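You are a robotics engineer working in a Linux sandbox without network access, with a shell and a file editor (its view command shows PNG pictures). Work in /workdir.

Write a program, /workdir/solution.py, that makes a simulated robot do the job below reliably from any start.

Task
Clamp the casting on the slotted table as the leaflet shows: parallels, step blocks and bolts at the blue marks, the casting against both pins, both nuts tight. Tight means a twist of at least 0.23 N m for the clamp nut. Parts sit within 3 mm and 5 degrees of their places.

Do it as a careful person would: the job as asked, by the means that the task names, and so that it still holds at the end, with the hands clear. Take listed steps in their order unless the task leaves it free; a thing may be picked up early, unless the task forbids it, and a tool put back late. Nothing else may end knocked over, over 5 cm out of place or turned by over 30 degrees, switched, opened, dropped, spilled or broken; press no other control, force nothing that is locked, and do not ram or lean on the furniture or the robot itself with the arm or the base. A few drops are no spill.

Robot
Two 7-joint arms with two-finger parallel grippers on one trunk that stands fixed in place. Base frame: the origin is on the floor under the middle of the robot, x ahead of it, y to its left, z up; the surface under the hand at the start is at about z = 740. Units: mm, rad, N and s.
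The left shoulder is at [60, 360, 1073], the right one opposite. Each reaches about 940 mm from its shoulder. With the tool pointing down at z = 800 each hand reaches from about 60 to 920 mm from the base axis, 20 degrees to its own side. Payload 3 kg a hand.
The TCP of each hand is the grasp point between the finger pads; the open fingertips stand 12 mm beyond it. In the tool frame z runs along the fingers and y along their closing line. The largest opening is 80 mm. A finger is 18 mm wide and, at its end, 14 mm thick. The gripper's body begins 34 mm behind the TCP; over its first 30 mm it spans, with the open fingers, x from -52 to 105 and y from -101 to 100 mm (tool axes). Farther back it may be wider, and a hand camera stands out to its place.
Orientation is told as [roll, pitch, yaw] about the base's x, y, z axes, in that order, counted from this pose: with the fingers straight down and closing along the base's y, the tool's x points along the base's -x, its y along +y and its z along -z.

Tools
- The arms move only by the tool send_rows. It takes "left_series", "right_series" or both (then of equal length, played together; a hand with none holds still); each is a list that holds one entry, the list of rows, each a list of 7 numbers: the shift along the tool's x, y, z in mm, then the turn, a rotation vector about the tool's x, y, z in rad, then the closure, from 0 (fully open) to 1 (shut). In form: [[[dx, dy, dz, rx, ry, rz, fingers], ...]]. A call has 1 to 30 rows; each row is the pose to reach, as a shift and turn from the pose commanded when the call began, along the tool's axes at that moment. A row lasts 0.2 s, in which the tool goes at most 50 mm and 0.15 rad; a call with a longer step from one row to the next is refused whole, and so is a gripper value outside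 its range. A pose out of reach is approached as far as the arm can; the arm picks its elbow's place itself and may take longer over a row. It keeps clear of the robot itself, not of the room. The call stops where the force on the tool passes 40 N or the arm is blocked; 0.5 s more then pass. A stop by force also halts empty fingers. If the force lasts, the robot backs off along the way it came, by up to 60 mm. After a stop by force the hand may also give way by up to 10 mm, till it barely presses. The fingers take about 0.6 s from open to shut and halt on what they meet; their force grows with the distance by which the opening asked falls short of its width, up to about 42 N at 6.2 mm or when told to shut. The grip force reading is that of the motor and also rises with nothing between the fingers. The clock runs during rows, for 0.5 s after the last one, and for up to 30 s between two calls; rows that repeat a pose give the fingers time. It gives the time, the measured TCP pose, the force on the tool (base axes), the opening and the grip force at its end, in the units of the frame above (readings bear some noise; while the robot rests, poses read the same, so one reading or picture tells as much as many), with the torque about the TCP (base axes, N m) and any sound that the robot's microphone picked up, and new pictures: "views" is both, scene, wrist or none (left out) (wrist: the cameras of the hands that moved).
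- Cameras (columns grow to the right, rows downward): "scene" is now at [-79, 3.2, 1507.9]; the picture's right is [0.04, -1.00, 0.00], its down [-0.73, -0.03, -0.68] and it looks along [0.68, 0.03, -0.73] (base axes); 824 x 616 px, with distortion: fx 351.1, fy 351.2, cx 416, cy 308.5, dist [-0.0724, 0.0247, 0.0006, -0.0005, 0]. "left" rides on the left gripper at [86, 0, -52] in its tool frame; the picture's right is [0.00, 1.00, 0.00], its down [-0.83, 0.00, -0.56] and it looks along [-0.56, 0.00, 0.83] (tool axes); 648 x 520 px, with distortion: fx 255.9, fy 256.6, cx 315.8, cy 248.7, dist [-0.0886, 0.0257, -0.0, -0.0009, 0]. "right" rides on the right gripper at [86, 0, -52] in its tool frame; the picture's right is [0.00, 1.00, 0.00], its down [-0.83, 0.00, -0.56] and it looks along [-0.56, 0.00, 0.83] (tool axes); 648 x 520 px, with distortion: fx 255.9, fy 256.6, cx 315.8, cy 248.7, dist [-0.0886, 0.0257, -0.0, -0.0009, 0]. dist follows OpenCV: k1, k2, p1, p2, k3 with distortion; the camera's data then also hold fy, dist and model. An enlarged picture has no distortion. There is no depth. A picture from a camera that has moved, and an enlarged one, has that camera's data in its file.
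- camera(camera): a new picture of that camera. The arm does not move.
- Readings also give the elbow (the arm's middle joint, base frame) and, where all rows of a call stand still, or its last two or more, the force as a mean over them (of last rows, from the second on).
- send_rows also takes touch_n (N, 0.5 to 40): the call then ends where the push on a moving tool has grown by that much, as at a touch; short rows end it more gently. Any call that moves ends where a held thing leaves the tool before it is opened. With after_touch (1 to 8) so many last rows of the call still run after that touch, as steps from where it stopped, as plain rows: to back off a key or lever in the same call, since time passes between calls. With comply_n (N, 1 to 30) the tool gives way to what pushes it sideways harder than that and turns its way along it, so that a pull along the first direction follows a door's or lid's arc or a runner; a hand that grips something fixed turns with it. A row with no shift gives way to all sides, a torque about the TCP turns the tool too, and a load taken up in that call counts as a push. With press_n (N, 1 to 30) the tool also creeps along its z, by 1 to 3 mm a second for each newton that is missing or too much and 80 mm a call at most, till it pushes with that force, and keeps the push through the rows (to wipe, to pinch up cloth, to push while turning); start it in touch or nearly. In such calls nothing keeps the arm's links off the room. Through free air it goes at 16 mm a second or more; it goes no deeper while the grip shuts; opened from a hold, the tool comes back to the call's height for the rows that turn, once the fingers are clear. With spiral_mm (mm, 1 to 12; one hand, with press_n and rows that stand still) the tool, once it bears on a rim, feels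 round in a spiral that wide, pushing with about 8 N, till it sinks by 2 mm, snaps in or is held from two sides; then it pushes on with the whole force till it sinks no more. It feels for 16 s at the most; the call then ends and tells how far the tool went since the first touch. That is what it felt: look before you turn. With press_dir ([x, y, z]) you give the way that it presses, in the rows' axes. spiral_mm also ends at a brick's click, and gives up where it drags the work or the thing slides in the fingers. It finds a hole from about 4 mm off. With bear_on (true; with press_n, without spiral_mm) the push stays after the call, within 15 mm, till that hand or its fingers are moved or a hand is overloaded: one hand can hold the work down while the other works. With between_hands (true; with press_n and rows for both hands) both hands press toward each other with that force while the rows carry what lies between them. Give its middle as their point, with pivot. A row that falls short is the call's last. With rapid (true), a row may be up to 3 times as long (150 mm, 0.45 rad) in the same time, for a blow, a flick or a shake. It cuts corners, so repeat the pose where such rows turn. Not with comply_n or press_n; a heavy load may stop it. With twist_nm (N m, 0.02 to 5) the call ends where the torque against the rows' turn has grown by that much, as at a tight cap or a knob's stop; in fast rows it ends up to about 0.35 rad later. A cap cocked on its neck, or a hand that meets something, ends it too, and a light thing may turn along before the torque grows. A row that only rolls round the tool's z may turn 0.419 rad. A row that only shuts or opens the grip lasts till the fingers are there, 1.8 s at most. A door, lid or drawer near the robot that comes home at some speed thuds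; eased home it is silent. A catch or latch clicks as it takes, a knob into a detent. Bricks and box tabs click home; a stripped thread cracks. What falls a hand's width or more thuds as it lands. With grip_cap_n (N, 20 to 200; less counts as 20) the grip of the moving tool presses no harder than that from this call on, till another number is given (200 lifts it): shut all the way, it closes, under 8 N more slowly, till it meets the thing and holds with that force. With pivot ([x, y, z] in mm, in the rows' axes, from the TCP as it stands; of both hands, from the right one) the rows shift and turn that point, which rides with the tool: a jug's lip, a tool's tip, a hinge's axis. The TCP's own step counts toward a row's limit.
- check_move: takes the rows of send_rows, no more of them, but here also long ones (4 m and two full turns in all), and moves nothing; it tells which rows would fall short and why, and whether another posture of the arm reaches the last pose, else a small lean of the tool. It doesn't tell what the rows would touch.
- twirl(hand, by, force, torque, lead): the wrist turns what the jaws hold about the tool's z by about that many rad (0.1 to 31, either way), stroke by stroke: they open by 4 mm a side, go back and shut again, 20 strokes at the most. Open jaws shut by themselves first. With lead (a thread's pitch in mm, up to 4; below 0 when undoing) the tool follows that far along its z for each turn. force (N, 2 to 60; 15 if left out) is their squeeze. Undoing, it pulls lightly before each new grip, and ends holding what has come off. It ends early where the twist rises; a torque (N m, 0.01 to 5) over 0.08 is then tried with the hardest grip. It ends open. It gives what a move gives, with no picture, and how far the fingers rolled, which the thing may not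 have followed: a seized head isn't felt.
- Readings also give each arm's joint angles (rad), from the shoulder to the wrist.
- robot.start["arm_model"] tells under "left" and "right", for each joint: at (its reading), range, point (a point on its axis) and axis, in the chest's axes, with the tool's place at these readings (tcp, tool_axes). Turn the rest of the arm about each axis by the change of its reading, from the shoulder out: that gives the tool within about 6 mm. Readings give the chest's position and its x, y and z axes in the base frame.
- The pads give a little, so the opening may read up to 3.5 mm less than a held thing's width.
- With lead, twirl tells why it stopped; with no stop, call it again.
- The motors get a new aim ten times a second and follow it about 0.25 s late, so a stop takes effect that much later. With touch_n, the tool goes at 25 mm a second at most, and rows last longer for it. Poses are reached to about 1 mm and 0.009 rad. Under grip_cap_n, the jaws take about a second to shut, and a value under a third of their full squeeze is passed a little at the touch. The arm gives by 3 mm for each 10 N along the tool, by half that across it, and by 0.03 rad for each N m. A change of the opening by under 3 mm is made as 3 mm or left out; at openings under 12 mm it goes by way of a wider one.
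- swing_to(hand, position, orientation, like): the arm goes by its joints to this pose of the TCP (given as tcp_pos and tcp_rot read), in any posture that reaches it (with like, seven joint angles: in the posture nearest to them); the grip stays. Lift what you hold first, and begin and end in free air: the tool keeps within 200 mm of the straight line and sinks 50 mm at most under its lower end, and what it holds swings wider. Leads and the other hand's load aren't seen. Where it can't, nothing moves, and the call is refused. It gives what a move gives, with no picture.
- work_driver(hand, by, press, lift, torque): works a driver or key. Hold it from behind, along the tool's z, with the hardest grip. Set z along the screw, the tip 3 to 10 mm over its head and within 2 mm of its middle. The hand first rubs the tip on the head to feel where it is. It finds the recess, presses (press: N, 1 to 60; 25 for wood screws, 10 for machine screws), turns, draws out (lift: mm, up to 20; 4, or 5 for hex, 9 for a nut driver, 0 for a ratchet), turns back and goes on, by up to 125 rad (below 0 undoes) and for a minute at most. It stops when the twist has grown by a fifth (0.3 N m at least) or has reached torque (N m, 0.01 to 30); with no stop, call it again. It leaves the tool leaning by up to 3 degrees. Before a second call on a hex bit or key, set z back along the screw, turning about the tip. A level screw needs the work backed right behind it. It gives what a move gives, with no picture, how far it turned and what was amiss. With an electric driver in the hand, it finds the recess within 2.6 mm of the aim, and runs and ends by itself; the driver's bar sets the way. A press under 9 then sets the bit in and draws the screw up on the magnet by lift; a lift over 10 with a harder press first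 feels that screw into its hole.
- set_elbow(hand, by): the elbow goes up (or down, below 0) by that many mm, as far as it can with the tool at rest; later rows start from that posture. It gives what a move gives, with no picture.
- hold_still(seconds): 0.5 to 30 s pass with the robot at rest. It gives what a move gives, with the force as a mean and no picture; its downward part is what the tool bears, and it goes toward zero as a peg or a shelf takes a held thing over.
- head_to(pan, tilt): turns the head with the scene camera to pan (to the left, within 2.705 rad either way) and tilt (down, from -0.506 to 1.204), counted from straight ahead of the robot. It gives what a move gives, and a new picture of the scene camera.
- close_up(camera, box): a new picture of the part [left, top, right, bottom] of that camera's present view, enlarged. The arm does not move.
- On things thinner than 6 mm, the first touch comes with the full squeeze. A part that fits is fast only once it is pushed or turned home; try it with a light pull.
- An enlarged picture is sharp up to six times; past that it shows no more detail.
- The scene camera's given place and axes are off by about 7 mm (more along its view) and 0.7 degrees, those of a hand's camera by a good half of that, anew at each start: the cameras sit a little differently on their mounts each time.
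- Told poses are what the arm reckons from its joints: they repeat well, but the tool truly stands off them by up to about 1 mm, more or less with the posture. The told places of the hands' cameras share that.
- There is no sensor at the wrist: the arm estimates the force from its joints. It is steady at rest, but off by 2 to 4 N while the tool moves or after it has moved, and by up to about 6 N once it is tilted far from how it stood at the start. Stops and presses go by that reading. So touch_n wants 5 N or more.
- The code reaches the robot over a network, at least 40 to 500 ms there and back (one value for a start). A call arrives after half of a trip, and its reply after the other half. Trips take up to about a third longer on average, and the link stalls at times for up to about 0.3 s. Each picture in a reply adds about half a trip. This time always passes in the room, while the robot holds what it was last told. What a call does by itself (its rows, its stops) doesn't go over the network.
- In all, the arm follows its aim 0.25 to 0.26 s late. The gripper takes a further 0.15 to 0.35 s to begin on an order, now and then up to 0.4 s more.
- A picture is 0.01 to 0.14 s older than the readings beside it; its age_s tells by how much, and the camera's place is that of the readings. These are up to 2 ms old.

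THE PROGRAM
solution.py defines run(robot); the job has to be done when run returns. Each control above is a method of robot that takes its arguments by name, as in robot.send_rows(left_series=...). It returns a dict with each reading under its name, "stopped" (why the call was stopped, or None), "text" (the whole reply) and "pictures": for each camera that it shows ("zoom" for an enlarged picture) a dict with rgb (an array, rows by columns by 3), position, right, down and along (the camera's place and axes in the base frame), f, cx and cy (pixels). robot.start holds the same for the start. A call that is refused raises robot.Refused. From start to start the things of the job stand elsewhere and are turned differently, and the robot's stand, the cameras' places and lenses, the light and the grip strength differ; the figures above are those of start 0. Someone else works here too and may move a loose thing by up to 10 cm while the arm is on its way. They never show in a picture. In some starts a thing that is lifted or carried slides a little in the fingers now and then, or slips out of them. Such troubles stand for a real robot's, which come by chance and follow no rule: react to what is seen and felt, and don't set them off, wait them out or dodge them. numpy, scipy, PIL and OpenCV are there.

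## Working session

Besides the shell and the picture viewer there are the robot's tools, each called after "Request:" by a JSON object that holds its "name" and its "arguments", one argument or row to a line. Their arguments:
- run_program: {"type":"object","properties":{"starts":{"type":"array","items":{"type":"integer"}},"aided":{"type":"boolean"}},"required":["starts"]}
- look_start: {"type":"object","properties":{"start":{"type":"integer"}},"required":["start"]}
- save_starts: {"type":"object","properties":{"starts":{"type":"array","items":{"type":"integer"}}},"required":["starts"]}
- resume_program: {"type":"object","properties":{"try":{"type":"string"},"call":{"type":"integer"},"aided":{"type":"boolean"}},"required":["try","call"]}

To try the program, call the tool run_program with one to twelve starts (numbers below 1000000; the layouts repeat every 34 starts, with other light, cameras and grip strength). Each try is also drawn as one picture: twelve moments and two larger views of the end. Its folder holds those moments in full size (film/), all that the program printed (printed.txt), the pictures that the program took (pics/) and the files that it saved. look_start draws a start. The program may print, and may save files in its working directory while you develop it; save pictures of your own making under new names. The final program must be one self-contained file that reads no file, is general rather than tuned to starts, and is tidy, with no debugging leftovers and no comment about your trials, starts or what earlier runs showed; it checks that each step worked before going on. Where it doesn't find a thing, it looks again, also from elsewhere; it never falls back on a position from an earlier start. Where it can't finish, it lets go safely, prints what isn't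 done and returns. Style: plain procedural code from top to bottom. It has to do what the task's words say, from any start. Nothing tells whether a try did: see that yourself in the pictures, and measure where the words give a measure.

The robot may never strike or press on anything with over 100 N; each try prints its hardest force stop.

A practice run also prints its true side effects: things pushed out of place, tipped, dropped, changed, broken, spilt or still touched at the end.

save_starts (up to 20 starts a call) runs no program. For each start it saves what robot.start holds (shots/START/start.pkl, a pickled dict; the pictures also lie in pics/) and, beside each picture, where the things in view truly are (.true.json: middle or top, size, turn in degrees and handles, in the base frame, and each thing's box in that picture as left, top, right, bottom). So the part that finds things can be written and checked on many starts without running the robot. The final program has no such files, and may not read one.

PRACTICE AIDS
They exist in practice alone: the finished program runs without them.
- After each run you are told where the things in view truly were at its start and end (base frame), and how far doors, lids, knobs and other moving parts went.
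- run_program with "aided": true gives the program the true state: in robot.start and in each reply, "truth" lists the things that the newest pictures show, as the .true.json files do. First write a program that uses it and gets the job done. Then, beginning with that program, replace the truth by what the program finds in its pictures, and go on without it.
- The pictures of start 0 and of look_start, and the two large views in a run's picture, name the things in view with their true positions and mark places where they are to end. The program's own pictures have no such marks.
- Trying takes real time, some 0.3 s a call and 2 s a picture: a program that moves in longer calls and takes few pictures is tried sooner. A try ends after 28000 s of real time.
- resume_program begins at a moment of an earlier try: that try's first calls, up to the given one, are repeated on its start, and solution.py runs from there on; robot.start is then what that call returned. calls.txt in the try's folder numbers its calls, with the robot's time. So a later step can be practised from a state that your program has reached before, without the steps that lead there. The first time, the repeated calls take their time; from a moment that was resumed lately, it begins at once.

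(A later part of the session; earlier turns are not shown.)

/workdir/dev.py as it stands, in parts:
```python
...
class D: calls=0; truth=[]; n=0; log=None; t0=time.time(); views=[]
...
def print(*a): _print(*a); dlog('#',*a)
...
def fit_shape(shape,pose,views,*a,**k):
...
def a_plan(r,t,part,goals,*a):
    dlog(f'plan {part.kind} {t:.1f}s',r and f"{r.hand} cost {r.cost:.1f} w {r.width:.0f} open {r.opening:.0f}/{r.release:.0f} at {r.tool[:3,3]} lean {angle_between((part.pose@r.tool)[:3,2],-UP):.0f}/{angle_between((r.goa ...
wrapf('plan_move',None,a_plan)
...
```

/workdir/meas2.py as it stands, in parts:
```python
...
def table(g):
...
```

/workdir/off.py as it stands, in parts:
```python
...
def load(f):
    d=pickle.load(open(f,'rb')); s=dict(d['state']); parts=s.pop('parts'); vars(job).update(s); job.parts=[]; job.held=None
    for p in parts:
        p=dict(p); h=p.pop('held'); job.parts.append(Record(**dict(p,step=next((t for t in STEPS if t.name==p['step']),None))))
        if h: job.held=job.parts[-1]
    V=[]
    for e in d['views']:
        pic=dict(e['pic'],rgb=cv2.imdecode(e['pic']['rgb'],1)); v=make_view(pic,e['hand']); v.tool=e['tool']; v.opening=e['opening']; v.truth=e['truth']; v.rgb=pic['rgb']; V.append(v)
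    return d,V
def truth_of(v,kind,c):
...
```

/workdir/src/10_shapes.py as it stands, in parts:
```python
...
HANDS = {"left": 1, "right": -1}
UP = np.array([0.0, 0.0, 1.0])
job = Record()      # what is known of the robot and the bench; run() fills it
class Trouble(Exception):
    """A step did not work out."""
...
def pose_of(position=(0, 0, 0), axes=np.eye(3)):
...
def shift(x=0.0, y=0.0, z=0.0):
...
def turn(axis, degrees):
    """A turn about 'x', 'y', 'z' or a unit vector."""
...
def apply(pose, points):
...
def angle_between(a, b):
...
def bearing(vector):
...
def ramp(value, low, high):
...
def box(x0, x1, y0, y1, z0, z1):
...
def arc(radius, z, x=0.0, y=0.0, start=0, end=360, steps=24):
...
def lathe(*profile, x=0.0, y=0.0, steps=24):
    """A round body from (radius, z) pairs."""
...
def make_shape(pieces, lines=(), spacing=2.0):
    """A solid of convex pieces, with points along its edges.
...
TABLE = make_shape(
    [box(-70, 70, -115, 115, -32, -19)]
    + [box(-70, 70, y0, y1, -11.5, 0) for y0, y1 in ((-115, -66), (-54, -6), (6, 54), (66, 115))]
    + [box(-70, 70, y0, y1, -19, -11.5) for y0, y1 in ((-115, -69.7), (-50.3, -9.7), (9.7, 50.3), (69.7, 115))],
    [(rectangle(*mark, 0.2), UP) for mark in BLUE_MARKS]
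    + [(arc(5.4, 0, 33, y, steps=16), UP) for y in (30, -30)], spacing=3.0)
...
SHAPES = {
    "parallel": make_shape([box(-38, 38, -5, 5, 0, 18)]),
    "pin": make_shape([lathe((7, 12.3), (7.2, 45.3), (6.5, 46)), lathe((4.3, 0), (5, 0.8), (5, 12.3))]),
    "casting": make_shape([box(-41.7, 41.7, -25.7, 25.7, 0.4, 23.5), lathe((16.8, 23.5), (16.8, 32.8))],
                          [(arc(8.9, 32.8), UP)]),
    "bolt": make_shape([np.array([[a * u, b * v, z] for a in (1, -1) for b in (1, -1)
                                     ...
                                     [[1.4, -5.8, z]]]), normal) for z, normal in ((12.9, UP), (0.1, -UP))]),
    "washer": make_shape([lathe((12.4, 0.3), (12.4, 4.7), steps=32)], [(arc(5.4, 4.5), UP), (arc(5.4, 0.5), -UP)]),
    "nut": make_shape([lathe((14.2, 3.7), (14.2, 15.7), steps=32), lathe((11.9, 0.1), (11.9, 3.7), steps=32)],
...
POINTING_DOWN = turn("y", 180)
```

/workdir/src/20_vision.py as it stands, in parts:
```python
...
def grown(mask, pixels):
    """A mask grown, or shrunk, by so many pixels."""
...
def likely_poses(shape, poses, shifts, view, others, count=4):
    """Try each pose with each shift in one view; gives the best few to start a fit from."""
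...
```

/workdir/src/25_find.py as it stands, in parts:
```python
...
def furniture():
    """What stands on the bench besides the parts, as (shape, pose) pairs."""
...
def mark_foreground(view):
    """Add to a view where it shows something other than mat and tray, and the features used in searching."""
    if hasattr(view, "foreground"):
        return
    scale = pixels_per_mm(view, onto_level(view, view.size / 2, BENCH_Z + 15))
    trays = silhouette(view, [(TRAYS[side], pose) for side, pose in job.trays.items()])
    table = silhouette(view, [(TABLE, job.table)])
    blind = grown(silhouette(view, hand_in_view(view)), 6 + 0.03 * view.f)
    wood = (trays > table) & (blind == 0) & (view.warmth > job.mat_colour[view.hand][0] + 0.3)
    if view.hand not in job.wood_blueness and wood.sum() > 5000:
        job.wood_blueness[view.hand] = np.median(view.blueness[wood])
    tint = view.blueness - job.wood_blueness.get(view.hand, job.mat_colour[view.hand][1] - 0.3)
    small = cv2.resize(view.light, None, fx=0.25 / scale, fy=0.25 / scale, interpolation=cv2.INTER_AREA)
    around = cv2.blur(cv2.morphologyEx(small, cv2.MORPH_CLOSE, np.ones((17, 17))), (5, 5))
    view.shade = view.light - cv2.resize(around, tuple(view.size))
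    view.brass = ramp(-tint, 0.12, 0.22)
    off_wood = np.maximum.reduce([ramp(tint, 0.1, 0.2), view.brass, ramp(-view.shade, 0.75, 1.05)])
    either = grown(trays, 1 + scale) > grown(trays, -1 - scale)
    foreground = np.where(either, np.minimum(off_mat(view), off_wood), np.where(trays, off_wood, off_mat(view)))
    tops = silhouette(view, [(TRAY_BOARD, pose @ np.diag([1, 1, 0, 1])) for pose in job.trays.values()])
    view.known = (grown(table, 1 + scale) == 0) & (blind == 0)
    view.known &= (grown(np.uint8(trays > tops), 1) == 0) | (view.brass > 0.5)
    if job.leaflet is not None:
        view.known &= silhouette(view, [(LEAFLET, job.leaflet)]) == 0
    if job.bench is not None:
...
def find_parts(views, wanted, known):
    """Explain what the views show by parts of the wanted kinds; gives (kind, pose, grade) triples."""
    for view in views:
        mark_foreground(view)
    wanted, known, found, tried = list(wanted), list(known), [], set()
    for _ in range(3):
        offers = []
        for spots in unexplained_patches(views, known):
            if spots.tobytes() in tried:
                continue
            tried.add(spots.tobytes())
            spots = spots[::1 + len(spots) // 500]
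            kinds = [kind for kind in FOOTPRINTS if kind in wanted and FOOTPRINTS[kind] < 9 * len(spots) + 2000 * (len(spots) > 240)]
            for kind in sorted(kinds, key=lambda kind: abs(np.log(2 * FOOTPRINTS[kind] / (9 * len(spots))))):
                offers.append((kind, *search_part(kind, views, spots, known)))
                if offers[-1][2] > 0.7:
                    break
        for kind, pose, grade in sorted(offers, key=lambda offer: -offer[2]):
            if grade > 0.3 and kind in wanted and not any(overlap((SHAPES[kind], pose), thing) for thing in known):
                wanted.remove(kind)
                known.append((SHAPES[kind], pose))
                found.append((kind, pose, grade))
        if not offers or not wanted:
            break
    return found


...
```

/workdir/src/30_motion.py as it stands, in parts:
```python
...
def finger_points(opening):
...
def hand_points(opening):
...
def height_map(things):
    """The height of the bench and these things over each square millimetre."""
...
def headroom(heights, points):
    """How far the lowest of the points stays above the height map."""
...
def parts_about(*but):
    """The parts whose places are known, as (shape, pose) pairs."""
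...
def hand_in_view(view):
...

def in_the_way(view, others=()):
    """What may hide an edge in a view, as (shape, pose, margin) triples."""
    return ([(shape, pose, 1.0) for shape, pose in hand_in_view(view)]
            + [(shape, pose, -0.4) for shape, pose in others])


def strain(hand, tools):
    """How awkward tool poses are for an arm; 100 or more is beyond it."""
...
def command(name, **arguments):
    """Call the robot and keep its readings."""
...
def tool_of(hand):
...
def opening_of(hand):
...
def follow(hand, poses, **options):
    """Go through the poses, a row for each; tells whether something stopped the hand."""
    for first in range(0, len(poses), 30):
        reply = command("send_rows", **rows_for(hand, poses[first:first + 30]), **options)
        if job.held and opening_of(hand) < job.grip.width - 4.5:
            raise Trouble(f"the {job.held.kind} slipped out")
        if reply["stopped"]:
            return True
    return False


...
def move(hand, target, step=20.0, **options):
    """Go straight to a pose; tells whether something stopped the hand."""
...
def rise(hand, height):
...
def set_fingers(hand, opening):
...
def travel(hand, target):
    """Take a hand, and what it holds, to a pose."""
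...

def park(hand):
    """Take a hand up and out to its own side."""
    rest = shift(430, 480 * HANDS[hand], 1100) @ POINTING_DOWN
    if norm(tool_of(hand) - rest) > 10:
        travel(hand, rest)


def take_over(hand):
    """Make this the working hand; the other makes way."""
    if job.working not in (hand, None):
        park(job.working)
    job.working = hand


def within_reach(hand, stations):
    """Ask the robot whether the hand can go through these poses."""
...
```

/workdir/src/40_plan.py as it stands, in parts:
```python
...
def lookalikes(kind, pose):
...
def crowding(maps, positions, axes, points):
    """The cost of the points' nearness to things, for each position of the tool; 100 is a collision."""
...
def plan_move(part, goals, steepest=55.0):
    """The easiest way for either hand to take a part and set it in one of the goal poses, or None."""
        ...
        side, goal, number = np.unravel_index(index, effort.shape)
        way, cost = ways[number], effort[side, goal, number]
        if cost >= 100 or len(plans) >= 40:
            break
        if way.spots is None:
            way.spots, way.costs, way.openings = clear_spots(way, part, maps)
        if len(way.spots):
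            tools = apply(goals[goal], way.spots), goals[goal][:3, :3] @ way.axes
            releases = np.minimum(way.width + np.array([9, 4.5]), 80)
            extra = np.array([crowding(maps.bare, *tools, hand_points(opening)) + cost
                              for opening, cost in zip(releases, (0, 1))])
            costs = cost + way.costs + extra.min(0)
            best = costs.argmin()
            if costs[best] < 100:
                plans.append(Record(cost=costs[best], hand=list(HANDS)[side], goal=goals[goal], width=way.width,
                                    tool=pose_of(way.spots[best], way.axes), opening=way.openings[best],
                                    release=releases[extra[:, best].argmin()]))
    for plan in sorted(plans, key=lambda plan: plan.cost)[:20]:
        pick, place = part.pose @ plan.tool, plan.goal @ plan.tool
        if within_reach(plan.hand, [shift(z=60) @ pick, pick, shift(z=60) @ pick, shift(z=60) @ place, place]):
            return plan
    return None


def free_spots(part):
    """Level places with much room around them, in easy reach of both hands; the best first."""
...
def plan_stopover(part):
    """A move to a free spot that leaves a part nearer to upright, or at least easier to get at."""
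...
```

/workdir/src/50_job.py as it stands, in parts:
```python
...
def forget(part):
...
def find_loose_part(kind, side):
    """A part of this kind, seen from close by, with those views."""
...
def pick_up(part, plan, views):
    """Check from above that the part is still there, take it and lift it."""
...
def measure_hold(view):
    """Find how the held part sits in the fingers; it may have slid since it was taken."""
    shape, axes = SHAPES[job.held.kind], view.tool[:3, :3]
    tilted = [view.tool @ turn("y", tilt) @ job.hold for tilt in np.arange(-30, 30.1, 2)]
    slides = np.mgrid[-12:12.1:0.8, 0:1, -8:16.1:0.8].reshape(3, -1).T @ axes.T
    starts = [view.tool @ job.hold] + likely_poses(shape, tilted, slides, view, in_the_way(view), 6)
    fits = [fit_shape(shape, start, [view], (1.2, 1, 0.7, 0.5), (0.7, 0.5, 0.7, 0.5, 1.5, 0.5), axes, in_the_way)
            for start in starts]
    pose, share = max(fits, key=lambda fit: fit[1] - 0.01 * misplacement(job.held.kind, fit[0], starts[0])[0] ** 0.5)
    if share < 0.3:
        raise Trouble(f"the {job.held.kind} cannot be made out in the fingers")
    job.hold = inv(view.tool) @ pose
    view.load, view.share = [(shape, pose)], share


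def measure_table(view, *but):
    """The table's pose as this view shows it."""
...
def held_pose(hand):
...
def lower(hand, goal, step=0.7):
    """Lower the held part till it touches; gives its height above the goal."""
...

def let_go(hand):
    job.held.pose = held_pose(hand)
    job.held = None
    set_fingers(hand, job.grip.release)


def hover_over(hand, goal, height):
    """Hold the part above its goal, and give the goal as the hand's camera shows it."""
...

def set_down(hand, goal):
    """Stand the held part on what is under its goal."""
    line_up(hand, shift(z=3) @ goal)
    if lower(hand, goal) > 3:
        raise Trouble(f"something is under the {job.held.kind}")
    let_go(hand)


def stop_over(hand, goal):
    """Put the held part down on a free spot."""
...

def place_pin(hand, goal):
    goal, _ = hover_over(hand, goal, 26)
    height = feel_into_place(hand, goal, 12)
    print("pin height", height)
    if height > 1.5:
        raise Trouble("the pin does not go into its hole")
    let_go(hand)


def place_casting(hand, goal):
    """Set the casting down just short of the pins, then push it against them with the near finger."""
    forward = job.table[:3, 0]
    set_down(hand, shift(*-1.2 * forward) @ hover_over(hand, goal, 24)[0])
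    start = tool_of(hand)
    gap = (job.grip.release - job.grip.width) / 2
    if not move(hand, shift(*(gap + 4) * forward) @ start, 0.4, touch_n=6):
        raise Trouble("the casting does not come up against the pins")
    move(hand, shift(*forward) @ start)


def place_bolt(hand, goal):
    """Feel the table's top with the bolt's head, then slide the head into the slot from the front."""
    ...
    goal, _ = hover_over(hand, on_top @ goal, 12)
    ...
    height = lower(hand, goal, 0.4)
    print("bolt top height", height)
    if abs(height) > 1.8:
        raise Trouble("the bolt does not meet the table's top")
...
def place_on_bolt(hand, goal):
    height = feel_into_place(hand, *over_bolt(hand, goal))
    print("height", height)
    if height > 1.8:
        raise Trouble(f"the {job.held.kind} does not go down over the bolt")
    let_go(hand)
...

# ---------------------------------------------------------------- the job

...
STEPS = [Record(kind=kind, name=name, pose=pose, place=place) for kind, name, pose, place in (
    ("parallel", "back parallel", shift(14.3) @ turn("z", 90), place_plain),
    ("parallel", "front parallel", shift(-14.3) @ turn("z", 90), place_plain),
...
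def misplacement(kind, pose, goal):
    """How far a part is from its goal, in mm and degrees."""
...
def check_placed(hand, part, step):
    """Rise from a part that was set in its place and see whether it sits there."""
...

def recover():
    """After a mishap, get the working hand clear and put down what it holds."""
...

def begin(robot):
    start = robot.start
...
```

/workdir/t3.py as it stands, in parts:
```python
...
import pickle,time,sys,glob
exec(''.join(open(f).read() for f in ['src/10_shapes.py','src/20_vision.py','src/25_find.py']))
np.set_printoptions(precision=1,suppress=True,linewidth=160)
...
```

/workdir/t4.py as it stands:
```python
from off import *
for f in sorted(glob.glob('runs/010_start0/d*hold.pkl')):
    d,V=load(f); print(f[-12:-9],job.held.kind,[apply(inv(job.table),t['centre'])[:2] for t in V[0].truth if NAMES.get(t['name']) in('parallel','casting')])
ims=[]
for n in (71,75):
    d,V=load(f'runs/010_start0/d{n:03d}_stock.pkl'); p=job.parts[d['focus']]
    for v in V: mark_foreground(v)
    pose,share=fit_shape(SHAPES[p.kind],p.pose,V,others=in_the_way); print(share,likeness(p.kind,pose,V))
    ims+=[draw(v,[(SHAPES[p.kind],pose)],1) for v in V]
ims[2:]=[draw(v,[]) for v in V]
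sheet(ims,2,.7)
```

View /workdir/m.png

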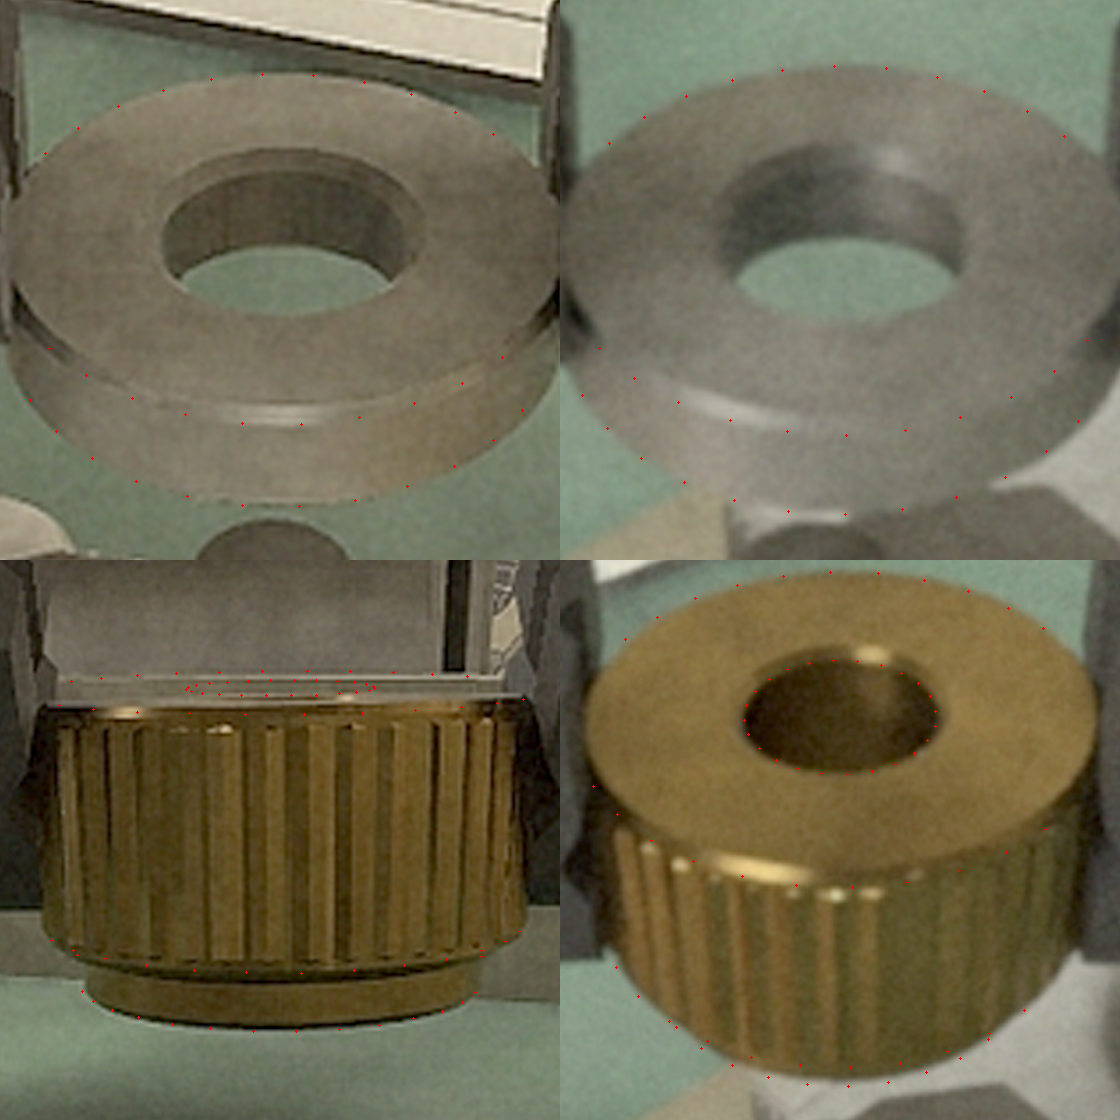

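```bash
cd /workdir && python3 - <<'EOF'
s=open('src/10_shapes.py').read()
a=s.index('    "washer": make_shape'); b=s.index('}\nROUND')
s=s[:a]+'''    "washer": make_shape([lathe((11.9, 0), (12.5, 0.6), (12.5, 4.4), (11.9, 5), steps=32)],
                         [(arc(5.9, 5), UP), (arc(5.9, 0), -UP)]),
    "nut": make_shape([lathe((13.5, 3), (14.2, 3.7), (14.2, 14.5), (14, 15.4), (13.4, 16), steps=32),
                       lathe((11.9, 0.1), (11.9, 3), steps=32)], [(arc(5.5, 16), UP), (arc(5.5, 0.1), -UP)]),
'''+s[b:]
s=s.replace("box(-38, 38, -5, 5, 0, 18)","box(-37.85, 37.85, -4.95, 4.95, 0.15, 17.85)")
s=s.replace("box(-41.7, 41.7, -25.7, 25.7, 0.4, 23.5)","box(-41.7, 41.7, -25.75, 25.75, 0.4, 23.5)")
open('src/10_shapes.py','w').write(s)

s=open('src/25_find.py').read()
a=s.index('    wood = (trays > table)'); b=s.index('    small = cv2.resize')
s=s[:a]+'''    wood = (trays > table) & (blind == 0) & (view.warmth > job.mat_colour[view.hand][0] + 0.27)
    if wood.sum() > 8000:
        job.wood_colour[view.hand] = np.median(view.warmth[wood]), np.median(view.blueness[wood])
    warmth, blueness = job.wood_colour.get(view.hand, job.mat_colour[view.hand] + [0.38, -0.22])
    greyness = view.blueness - blueness - 1.5 * (view.warmth - warmth)
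'''+s[b:]
s=s.replace("view.brass = ramp(-tint, 0.12, 0.22)","view.brass = ramp(-greyness, 0.2, 0.35)")
s=s.replace("ramp(tint, 0.1, 0.2), view.brass","ramp(greyness, 0.17, 0.3), view.brass")
open('src/25_find.py','w').write(s)

s=open('src/30_motion.py').read()
s=s.replace('''    return ([(shape, pose, 1.0) for shape, pose in hand_in_view(view)]''','''    return ([(shape, pose, margin) for shape, pose in hand_in_view(view)]''')
s=s.replace("def in_the_way(view, others=()):","def in_the_way(view, others=(), margin=1.0):")
a=s.index('def park'); b=s.index('def take_over')
s=s[:a]+'''def park(hand):
    """Take a hand up and out to its own side, and bring its elbow back upright."""
    rest = shift(530, 520 * HANDS[hand], 1090) @ POINTING_DOWN
    if norm(tool_of(hand) - rest) > 10:
        travel(hand, rest)
        heading = np.radians(bearing(rest[:3, 3] - job.shoulders[hand]))
        command("swing_to", hand=hand, position=rest[:3, 3].tolist(), orientation=[0, 0, 0],
                like=[-heading, -0.1, 0, 2.1, 0, 1.1, -heading])


'''+s[b:]
open('src/30_motion.py','w').write(s)

s=open('src/40_plan.py').read()
s=s.replace('''            releases = np.minimum(way.width + np.array([9, 4.5]), 80)
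            extra = np.array([crowding(maps.bare, *tools, hand_points(opening)) + cost
                              for opening, cost in zip(releases, (0, 1))])
            costs = cost + way.costs + extra.min(0)
''','''            costs = cost + way.costs + crowding(maps.bare, *tools, hand_points(min(way.width + 4, 80)))
            costs += np.minimum(3, crowding(maps.bare, *tools, finger_points(min(way.width + 19, 80))))
''')
s=s.replace(''' opening=way.openings[best],
                                    release=releases[extra[:, best].argmin()]))''',''' opening=way.openings[best]))''')
open('src/40_plan.py','w').write(s)

s=open('src/50_job.py').read()
s=s.replace('job.wood_blueness','job.wood_colour')
s=s.replace('''    starts = [view.tool @ job.hold] + likely_poses(shape, tilted, slides, view, in_the_way(view), 6)
    fits = [fit_shape(shape, start, [view], (1.2, 1, 0.7, 0.5), (0.7, 0.5, 0.7, 0.5, 1.5, 0.5), axes, in_the_way)
            for start in starts]
    pose, share = max(fits, key=lambda fit: fit[1] - 0.01 * misplacement(job.held.kind, fit[0], starts[0])[0] ** 0.5)
''','''    fingers = in_the_way(view, margin=0.3)
    starts = [view.tool @ job.hold] + likely_poses(shape, tilted, slides, view, fingers, 6)
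    fits = [fit_shape(shape, start, [view], (1.2, 1, 0.7, 0.5), (0.7, 0.5, 0.7, 0.5, 1.5, 0.5), axes, lambda _: fingers)
            for start in starts]
    pose, share = max(fits, key=lambda fit: fit[1] - np.minimum(misplacement(job.held.kind, fit[0], starts[0]), 4)
                      @ [0.008, 0.005])
''')
s=s.replace('''def let_go(hand):
    job.held.pose = held_pose(hand)
    job.held = None
    set_fingers(hand, job.grip.release)
''','''def let_go(hand, gap=4.0):
    """Open the fingers by so much on each side of the held part."""
    job.held.pose = held_pose(hand)
    job.held = None
    set_fingers(hand, job.grip.width + 2 * gap)
''')
s=s.replace('''def set_down(hand, goal):''','''def set_down(hand, goal, gap=4.0):''')
s=s.replace('''        raise Trouble(f"something is under the {job.held.kind}")
    let_go(hand)''','''        raise Trouble(f"something is under the {job.held.kind}")
    let_go(hand, gap)''')
s=s.replace('''def place_pin(hand, goal):''','''def place_parallel(hand, goal):
    """Opening fingers spring wide, so beside the other parallel it is set down short and pushed into place."""
    part, forward = job.held, job.table[:3, 0]
    inward = -forward * np.sign(apply(inv(job.table), goal[:3, 3])[0])
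    goal, _ = hover_over(hand, goal, 14)
    if job.grip.width > 12 or not any(other.step for other in job.parts):
        return set_down(hand, goal)
    set_down(hand, shift(*-8 * inward) @ goal, 2.0)
    distance = (goal - part.pose)[:3, 3] @ inward
    gap = (opening_of(hand) - 10) / 2
    start = tool_of(hand)
    for reach in (distance - 1, distance + gap, distance):
        move(hand, shift(*reach * inward) @ start, 1.0, touch_n=8)
    part.pose = shift(*distance * inward) @ part.pose


def place_pin(hand, goal):''')
s=s.replace('''    gap = (job.grip.release - job.grip.width) / 2
    if not move(hand, shift(*(gap + 4) * forward) @ start, 0.4, touch_n=6):''','''    if not move(hand, shift(*9 * forward) @ start, 0.4, touch_n=6):''')
s=s.replace('turn("z", 90), place_plain)','turn("z", 90), place_parallel)')
a=s.index('    for _ in range(3):\n        reply = command("twirl"'); b=s.index('# ---------------------------------------------------------------- the job')
s=s[:a]+'''    def tell(reply):
        print("TWIRL", [l for l in reply["text"].split("\\n") if not l.startswith(("right_", "left_", "chest", "head"))], reply[hand + "_wrist_torque"], reply[hand + "_wrist_force"], held_pose(hand)[:3, 3] - goal[:3, 3], bearing(tool_of(hand)[:3, 0]))
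        command("camera", camera=hand)
        print([(t["name"].split()[-1], apply(inv(job.table), t["centre"]), t["yaw"], t["tilt"]) for t in D.truth if norm((t["centre"] - goal[:3, 3])[:2]) < 15])
    for _ in range(4):
        reply = command("twirl", hand=hand, by=31, force=20, torque=0.33, lead=1.5)
        tell(reply)
        if reply["stopped"]:
            break
    set_fingers(hand, 0)
    tell(job.readings)
    tell(command("send_rows", **{hand + "_series": [[[0, 0, 0, 0, 0, 0.01 * k, 1] for k in range(1, 31)]]}, twist_nm=0.3))
    set_fingers(hand, 40)


'''+s[b:]
a=s.index('def recover'); b=s.index('def begin')
s=s[:a]+'''def put_aside(hand):
    """Stand the held part on a free spot, the way up that it was to go."""
    part, heights = job.held, grown(height_map(furniture() + parts_about()), 2)
    attitude = pose_of(axes=job.grip.goal[:3, :3])
    foot = apply(attitude, SHAPES[part.kind].corners)[:, 2].min()
    goals = [shift(*spot) @ turn("z", yaw) @ shift(z=-foot) @ attitude for spot in free_spots(part) for yaw in range(0, 360, 30)]
    for goal in sorted(goals, key=lambda goal: strain(hand, goal @ inv(job.hold))):
        tool = goal @ inv(job.hold)
        if headroom(heights, apply(tool, hand_points(job.grip.width + 19))) > -3 and within_reach(hand, [tool]):
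            travel(hand, shift(z=10) @ tool)
            lower(hand, shift(z=-8) @ goal)
            break
    let_go(hand)


def recover():
    """After a mishap, get the working hand clear and put down what it still holds."""
    hand = job.working
    try:
        rise(hand, 40)
        if job.held:
            put_aside(hand)
            rise(hand, 40)
    except Trouble as trouble:
        print(trouble)


def do_step(step):
    side = step.pose[1, 3] or (1 if step.kind == "casting" else -1)
    spare = shift(z=2.5 * (step.kind == "washer"))
    for _ in range(8):
        try:
            part, views = find_loose_part(step.kind, side)
            plan = plan_move(part, lookalikes(step.kind, spare @ job.table @ step.pose), 4 if step.kind == "nut" else 55)
            if plan is None:
                plan = plan_stopover(part)
                pick_up(part, plan, views)
                stop_over(plan.hand, plan.goal)
                continue
            pick_up(part, plan, views)
            step.place(plan.hand, inv(spare) @ plan.goal)
            check_placed(plan.hand, part, step)
            park(plan.hand)
            return
        except Trouble as trouble:
            print(f"{step.name}: {trouble}")
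            recover()
    raise Trouble(f"the {step.name} could not be put in its place")


'''+s[b:]
s=s.replace('''    if height > 1.8:
        raise Trouble(f"the {job.held.kind} does not go down''','''    if height > 4:
        raise Trouble(f"the {job.held.kind} does not go down''')
s=s.replace('    print("pin height", height)\n','').replace('    print("bolt top height", height)\n','').replace('    print("height", height)\n','')
s=s.replace("if abs(height) > 1.8:","if abs(height) > 2.5:")
open('src/50_job.py','w').write(s)

s=open('src/30_motion.py').read()
s=s.replace('''            raise Trouble(f"the {job.held.kind} slipped out")''','''            kind = job.held.kind
            forget(job.held)
            job.held = None
            raise Trouble(f"the {kind} slipped out")''')
open('src/30_motion.py','w').write(s)
s=open('dev.py').read()
s=s.replace("{r.opening:.0f}/{r.release:.0f}","{r.opening:.0f}")
open('dev.py','w').write(s)
s=open('off.py').read()
s=s.replace("vars(job).update(s);","vars(job).update(s); job.wood_colour=s.get('wood_colour',{});")
open('off.py','w').write(s)
EOF
cat > t8.py <<'EOF'
from off import *
R={}
for f in sorted(sum([glob.glob(f'runs/{r}*/d*hold.pkl') for r in sys.argv[1:]],[])):
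    d,V=load(f); v=V[0]; S=SHAPES[job.held.kind]; h0=job.hold
    try: measure_hold(v)
    except Trouble as e: print(f,e); continue
    p=v.tool@job.hold; c=apply(p,S.centre); t=truth_of(v,job.held.kind,c)
    try: T=measure_table(v); tt=truth_of(v,'table',c); e0=apply(T,TABLE.centre)-tt['centre']
    except: e0=0
    print(f[5:16],f[-12:-9],job.held.kind,round(v.share,2),'moved',(apply(job.hold,S.centre)-apply(h0,S.centre)).round(1),'err',((c-t['centre']-e0)@v.tool[:3,:3]).round(1),round(angle_between(p[:3,2],UP),1),t['tilt'])
EOF
python3 t8.py 010; python3 t4.py | tail -2; rm -f resume.txt; ./build.sh
```

```text
010_start0/ 023 parallel 0.86 moved [-0.1 -0.3 -0.4] err [ 0.1  0.6 -0.3] 0.1 0
010_start0/ 028 pin 0.84 moved [-0.2 -0.6  0.7] err [ 0.4 -0.5  0.1] 0.2 0
010_start0/ 033 pin 0.78 moved [-1.  -0.3  0.7] err [ 0.1 -0.   0.4] 0.4 0
010_start0/ 038 casting 0.78 moved [-0.5 -0.8  0.2] err [-1.3 -0.5  0.2] 0.7 1
010_start0/ 043 bolt 0.8 moved [-0.6 -0.6 -0.3] err [-0.3 -0.9 -0.6] 0.4 1
010_start0/ 053 bolt 0.85 moved [ 0.1 -0.3 -0.2] err [-0.2 -0.4 -0.6] 0.2 1
010_start0/ 058 block 0.91 moved [-0.3 -0.2 -1.1] err [-0.5  0.3 -0.6] 0.6 0
010_start0/ 063 block 0.89 moved [-1.4 -0.4  0.8] err [-0.8 -0.2  0.5] 0.5 1
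010_start0/ 068 strap 0.87 moved [-0.5 -0.4 -0.2] err [-1.1 -0.9  0.2] 0.3 0
010_start0/ 093 strap 0.89 moved [ 0.3 -0.7  0.1] err [-0.5 -0.3 -0.6] 0.1 0
010_start0/ 098 washer 0.84 moved [ 0.8 -0.4  0.8] err [-0.2 -0.1 -0.8] 0.1 0
010_start0/ 103 washer 0.76 moved [-0.1 -0.5 -0.1] err [ 0.1 -1.1 -0.2] 0.4 1
010_start0/ 108 nut 0.84 moved [ 0.  -0.1  0.3] err [ 0.7 -0.5 -1. ] 0.5 1
010_start0/ 112 nut 0.74 moved [-0.5 -0.6 -0.7] err [-0.2 -0.8  0.3] 0.8 1
0.8162401112859317 0.98474574
0.8230252949294274 0.9865352
```

```bash
cd /workdir && ls && wc -l src/*.py dev.py && cat build.sh
```

```text
body.py
body_survey.py
build.sh
cal0.pkl
cal0.py
cal1.py
dev.py
devutil.py
exp.py
lib0.py
lm.py
m.png
m2.png
m3.png
meas.py
meas2.py
mont.py
off.py
pics
runs
shots
show.py
solution.py
src
start0
summ.py
t1.py
t2.py
t3.py
t4.py
t5.py
t6.py
t7.py
t8.py
  195 src/10_shapes.py
  229 src/20_vision.py
  282 src/25_find.py
  253 src/30_motion.py
  173 src/40_plan.py
  449 src/50_job.py
   99 dev.py
 1680 total
#!/bin/bash
cd /workdir; cat src/*.py > solution.py; [ "$1" = final ] || cat dev.py >> solution.py; python3 -c "import solution"
```

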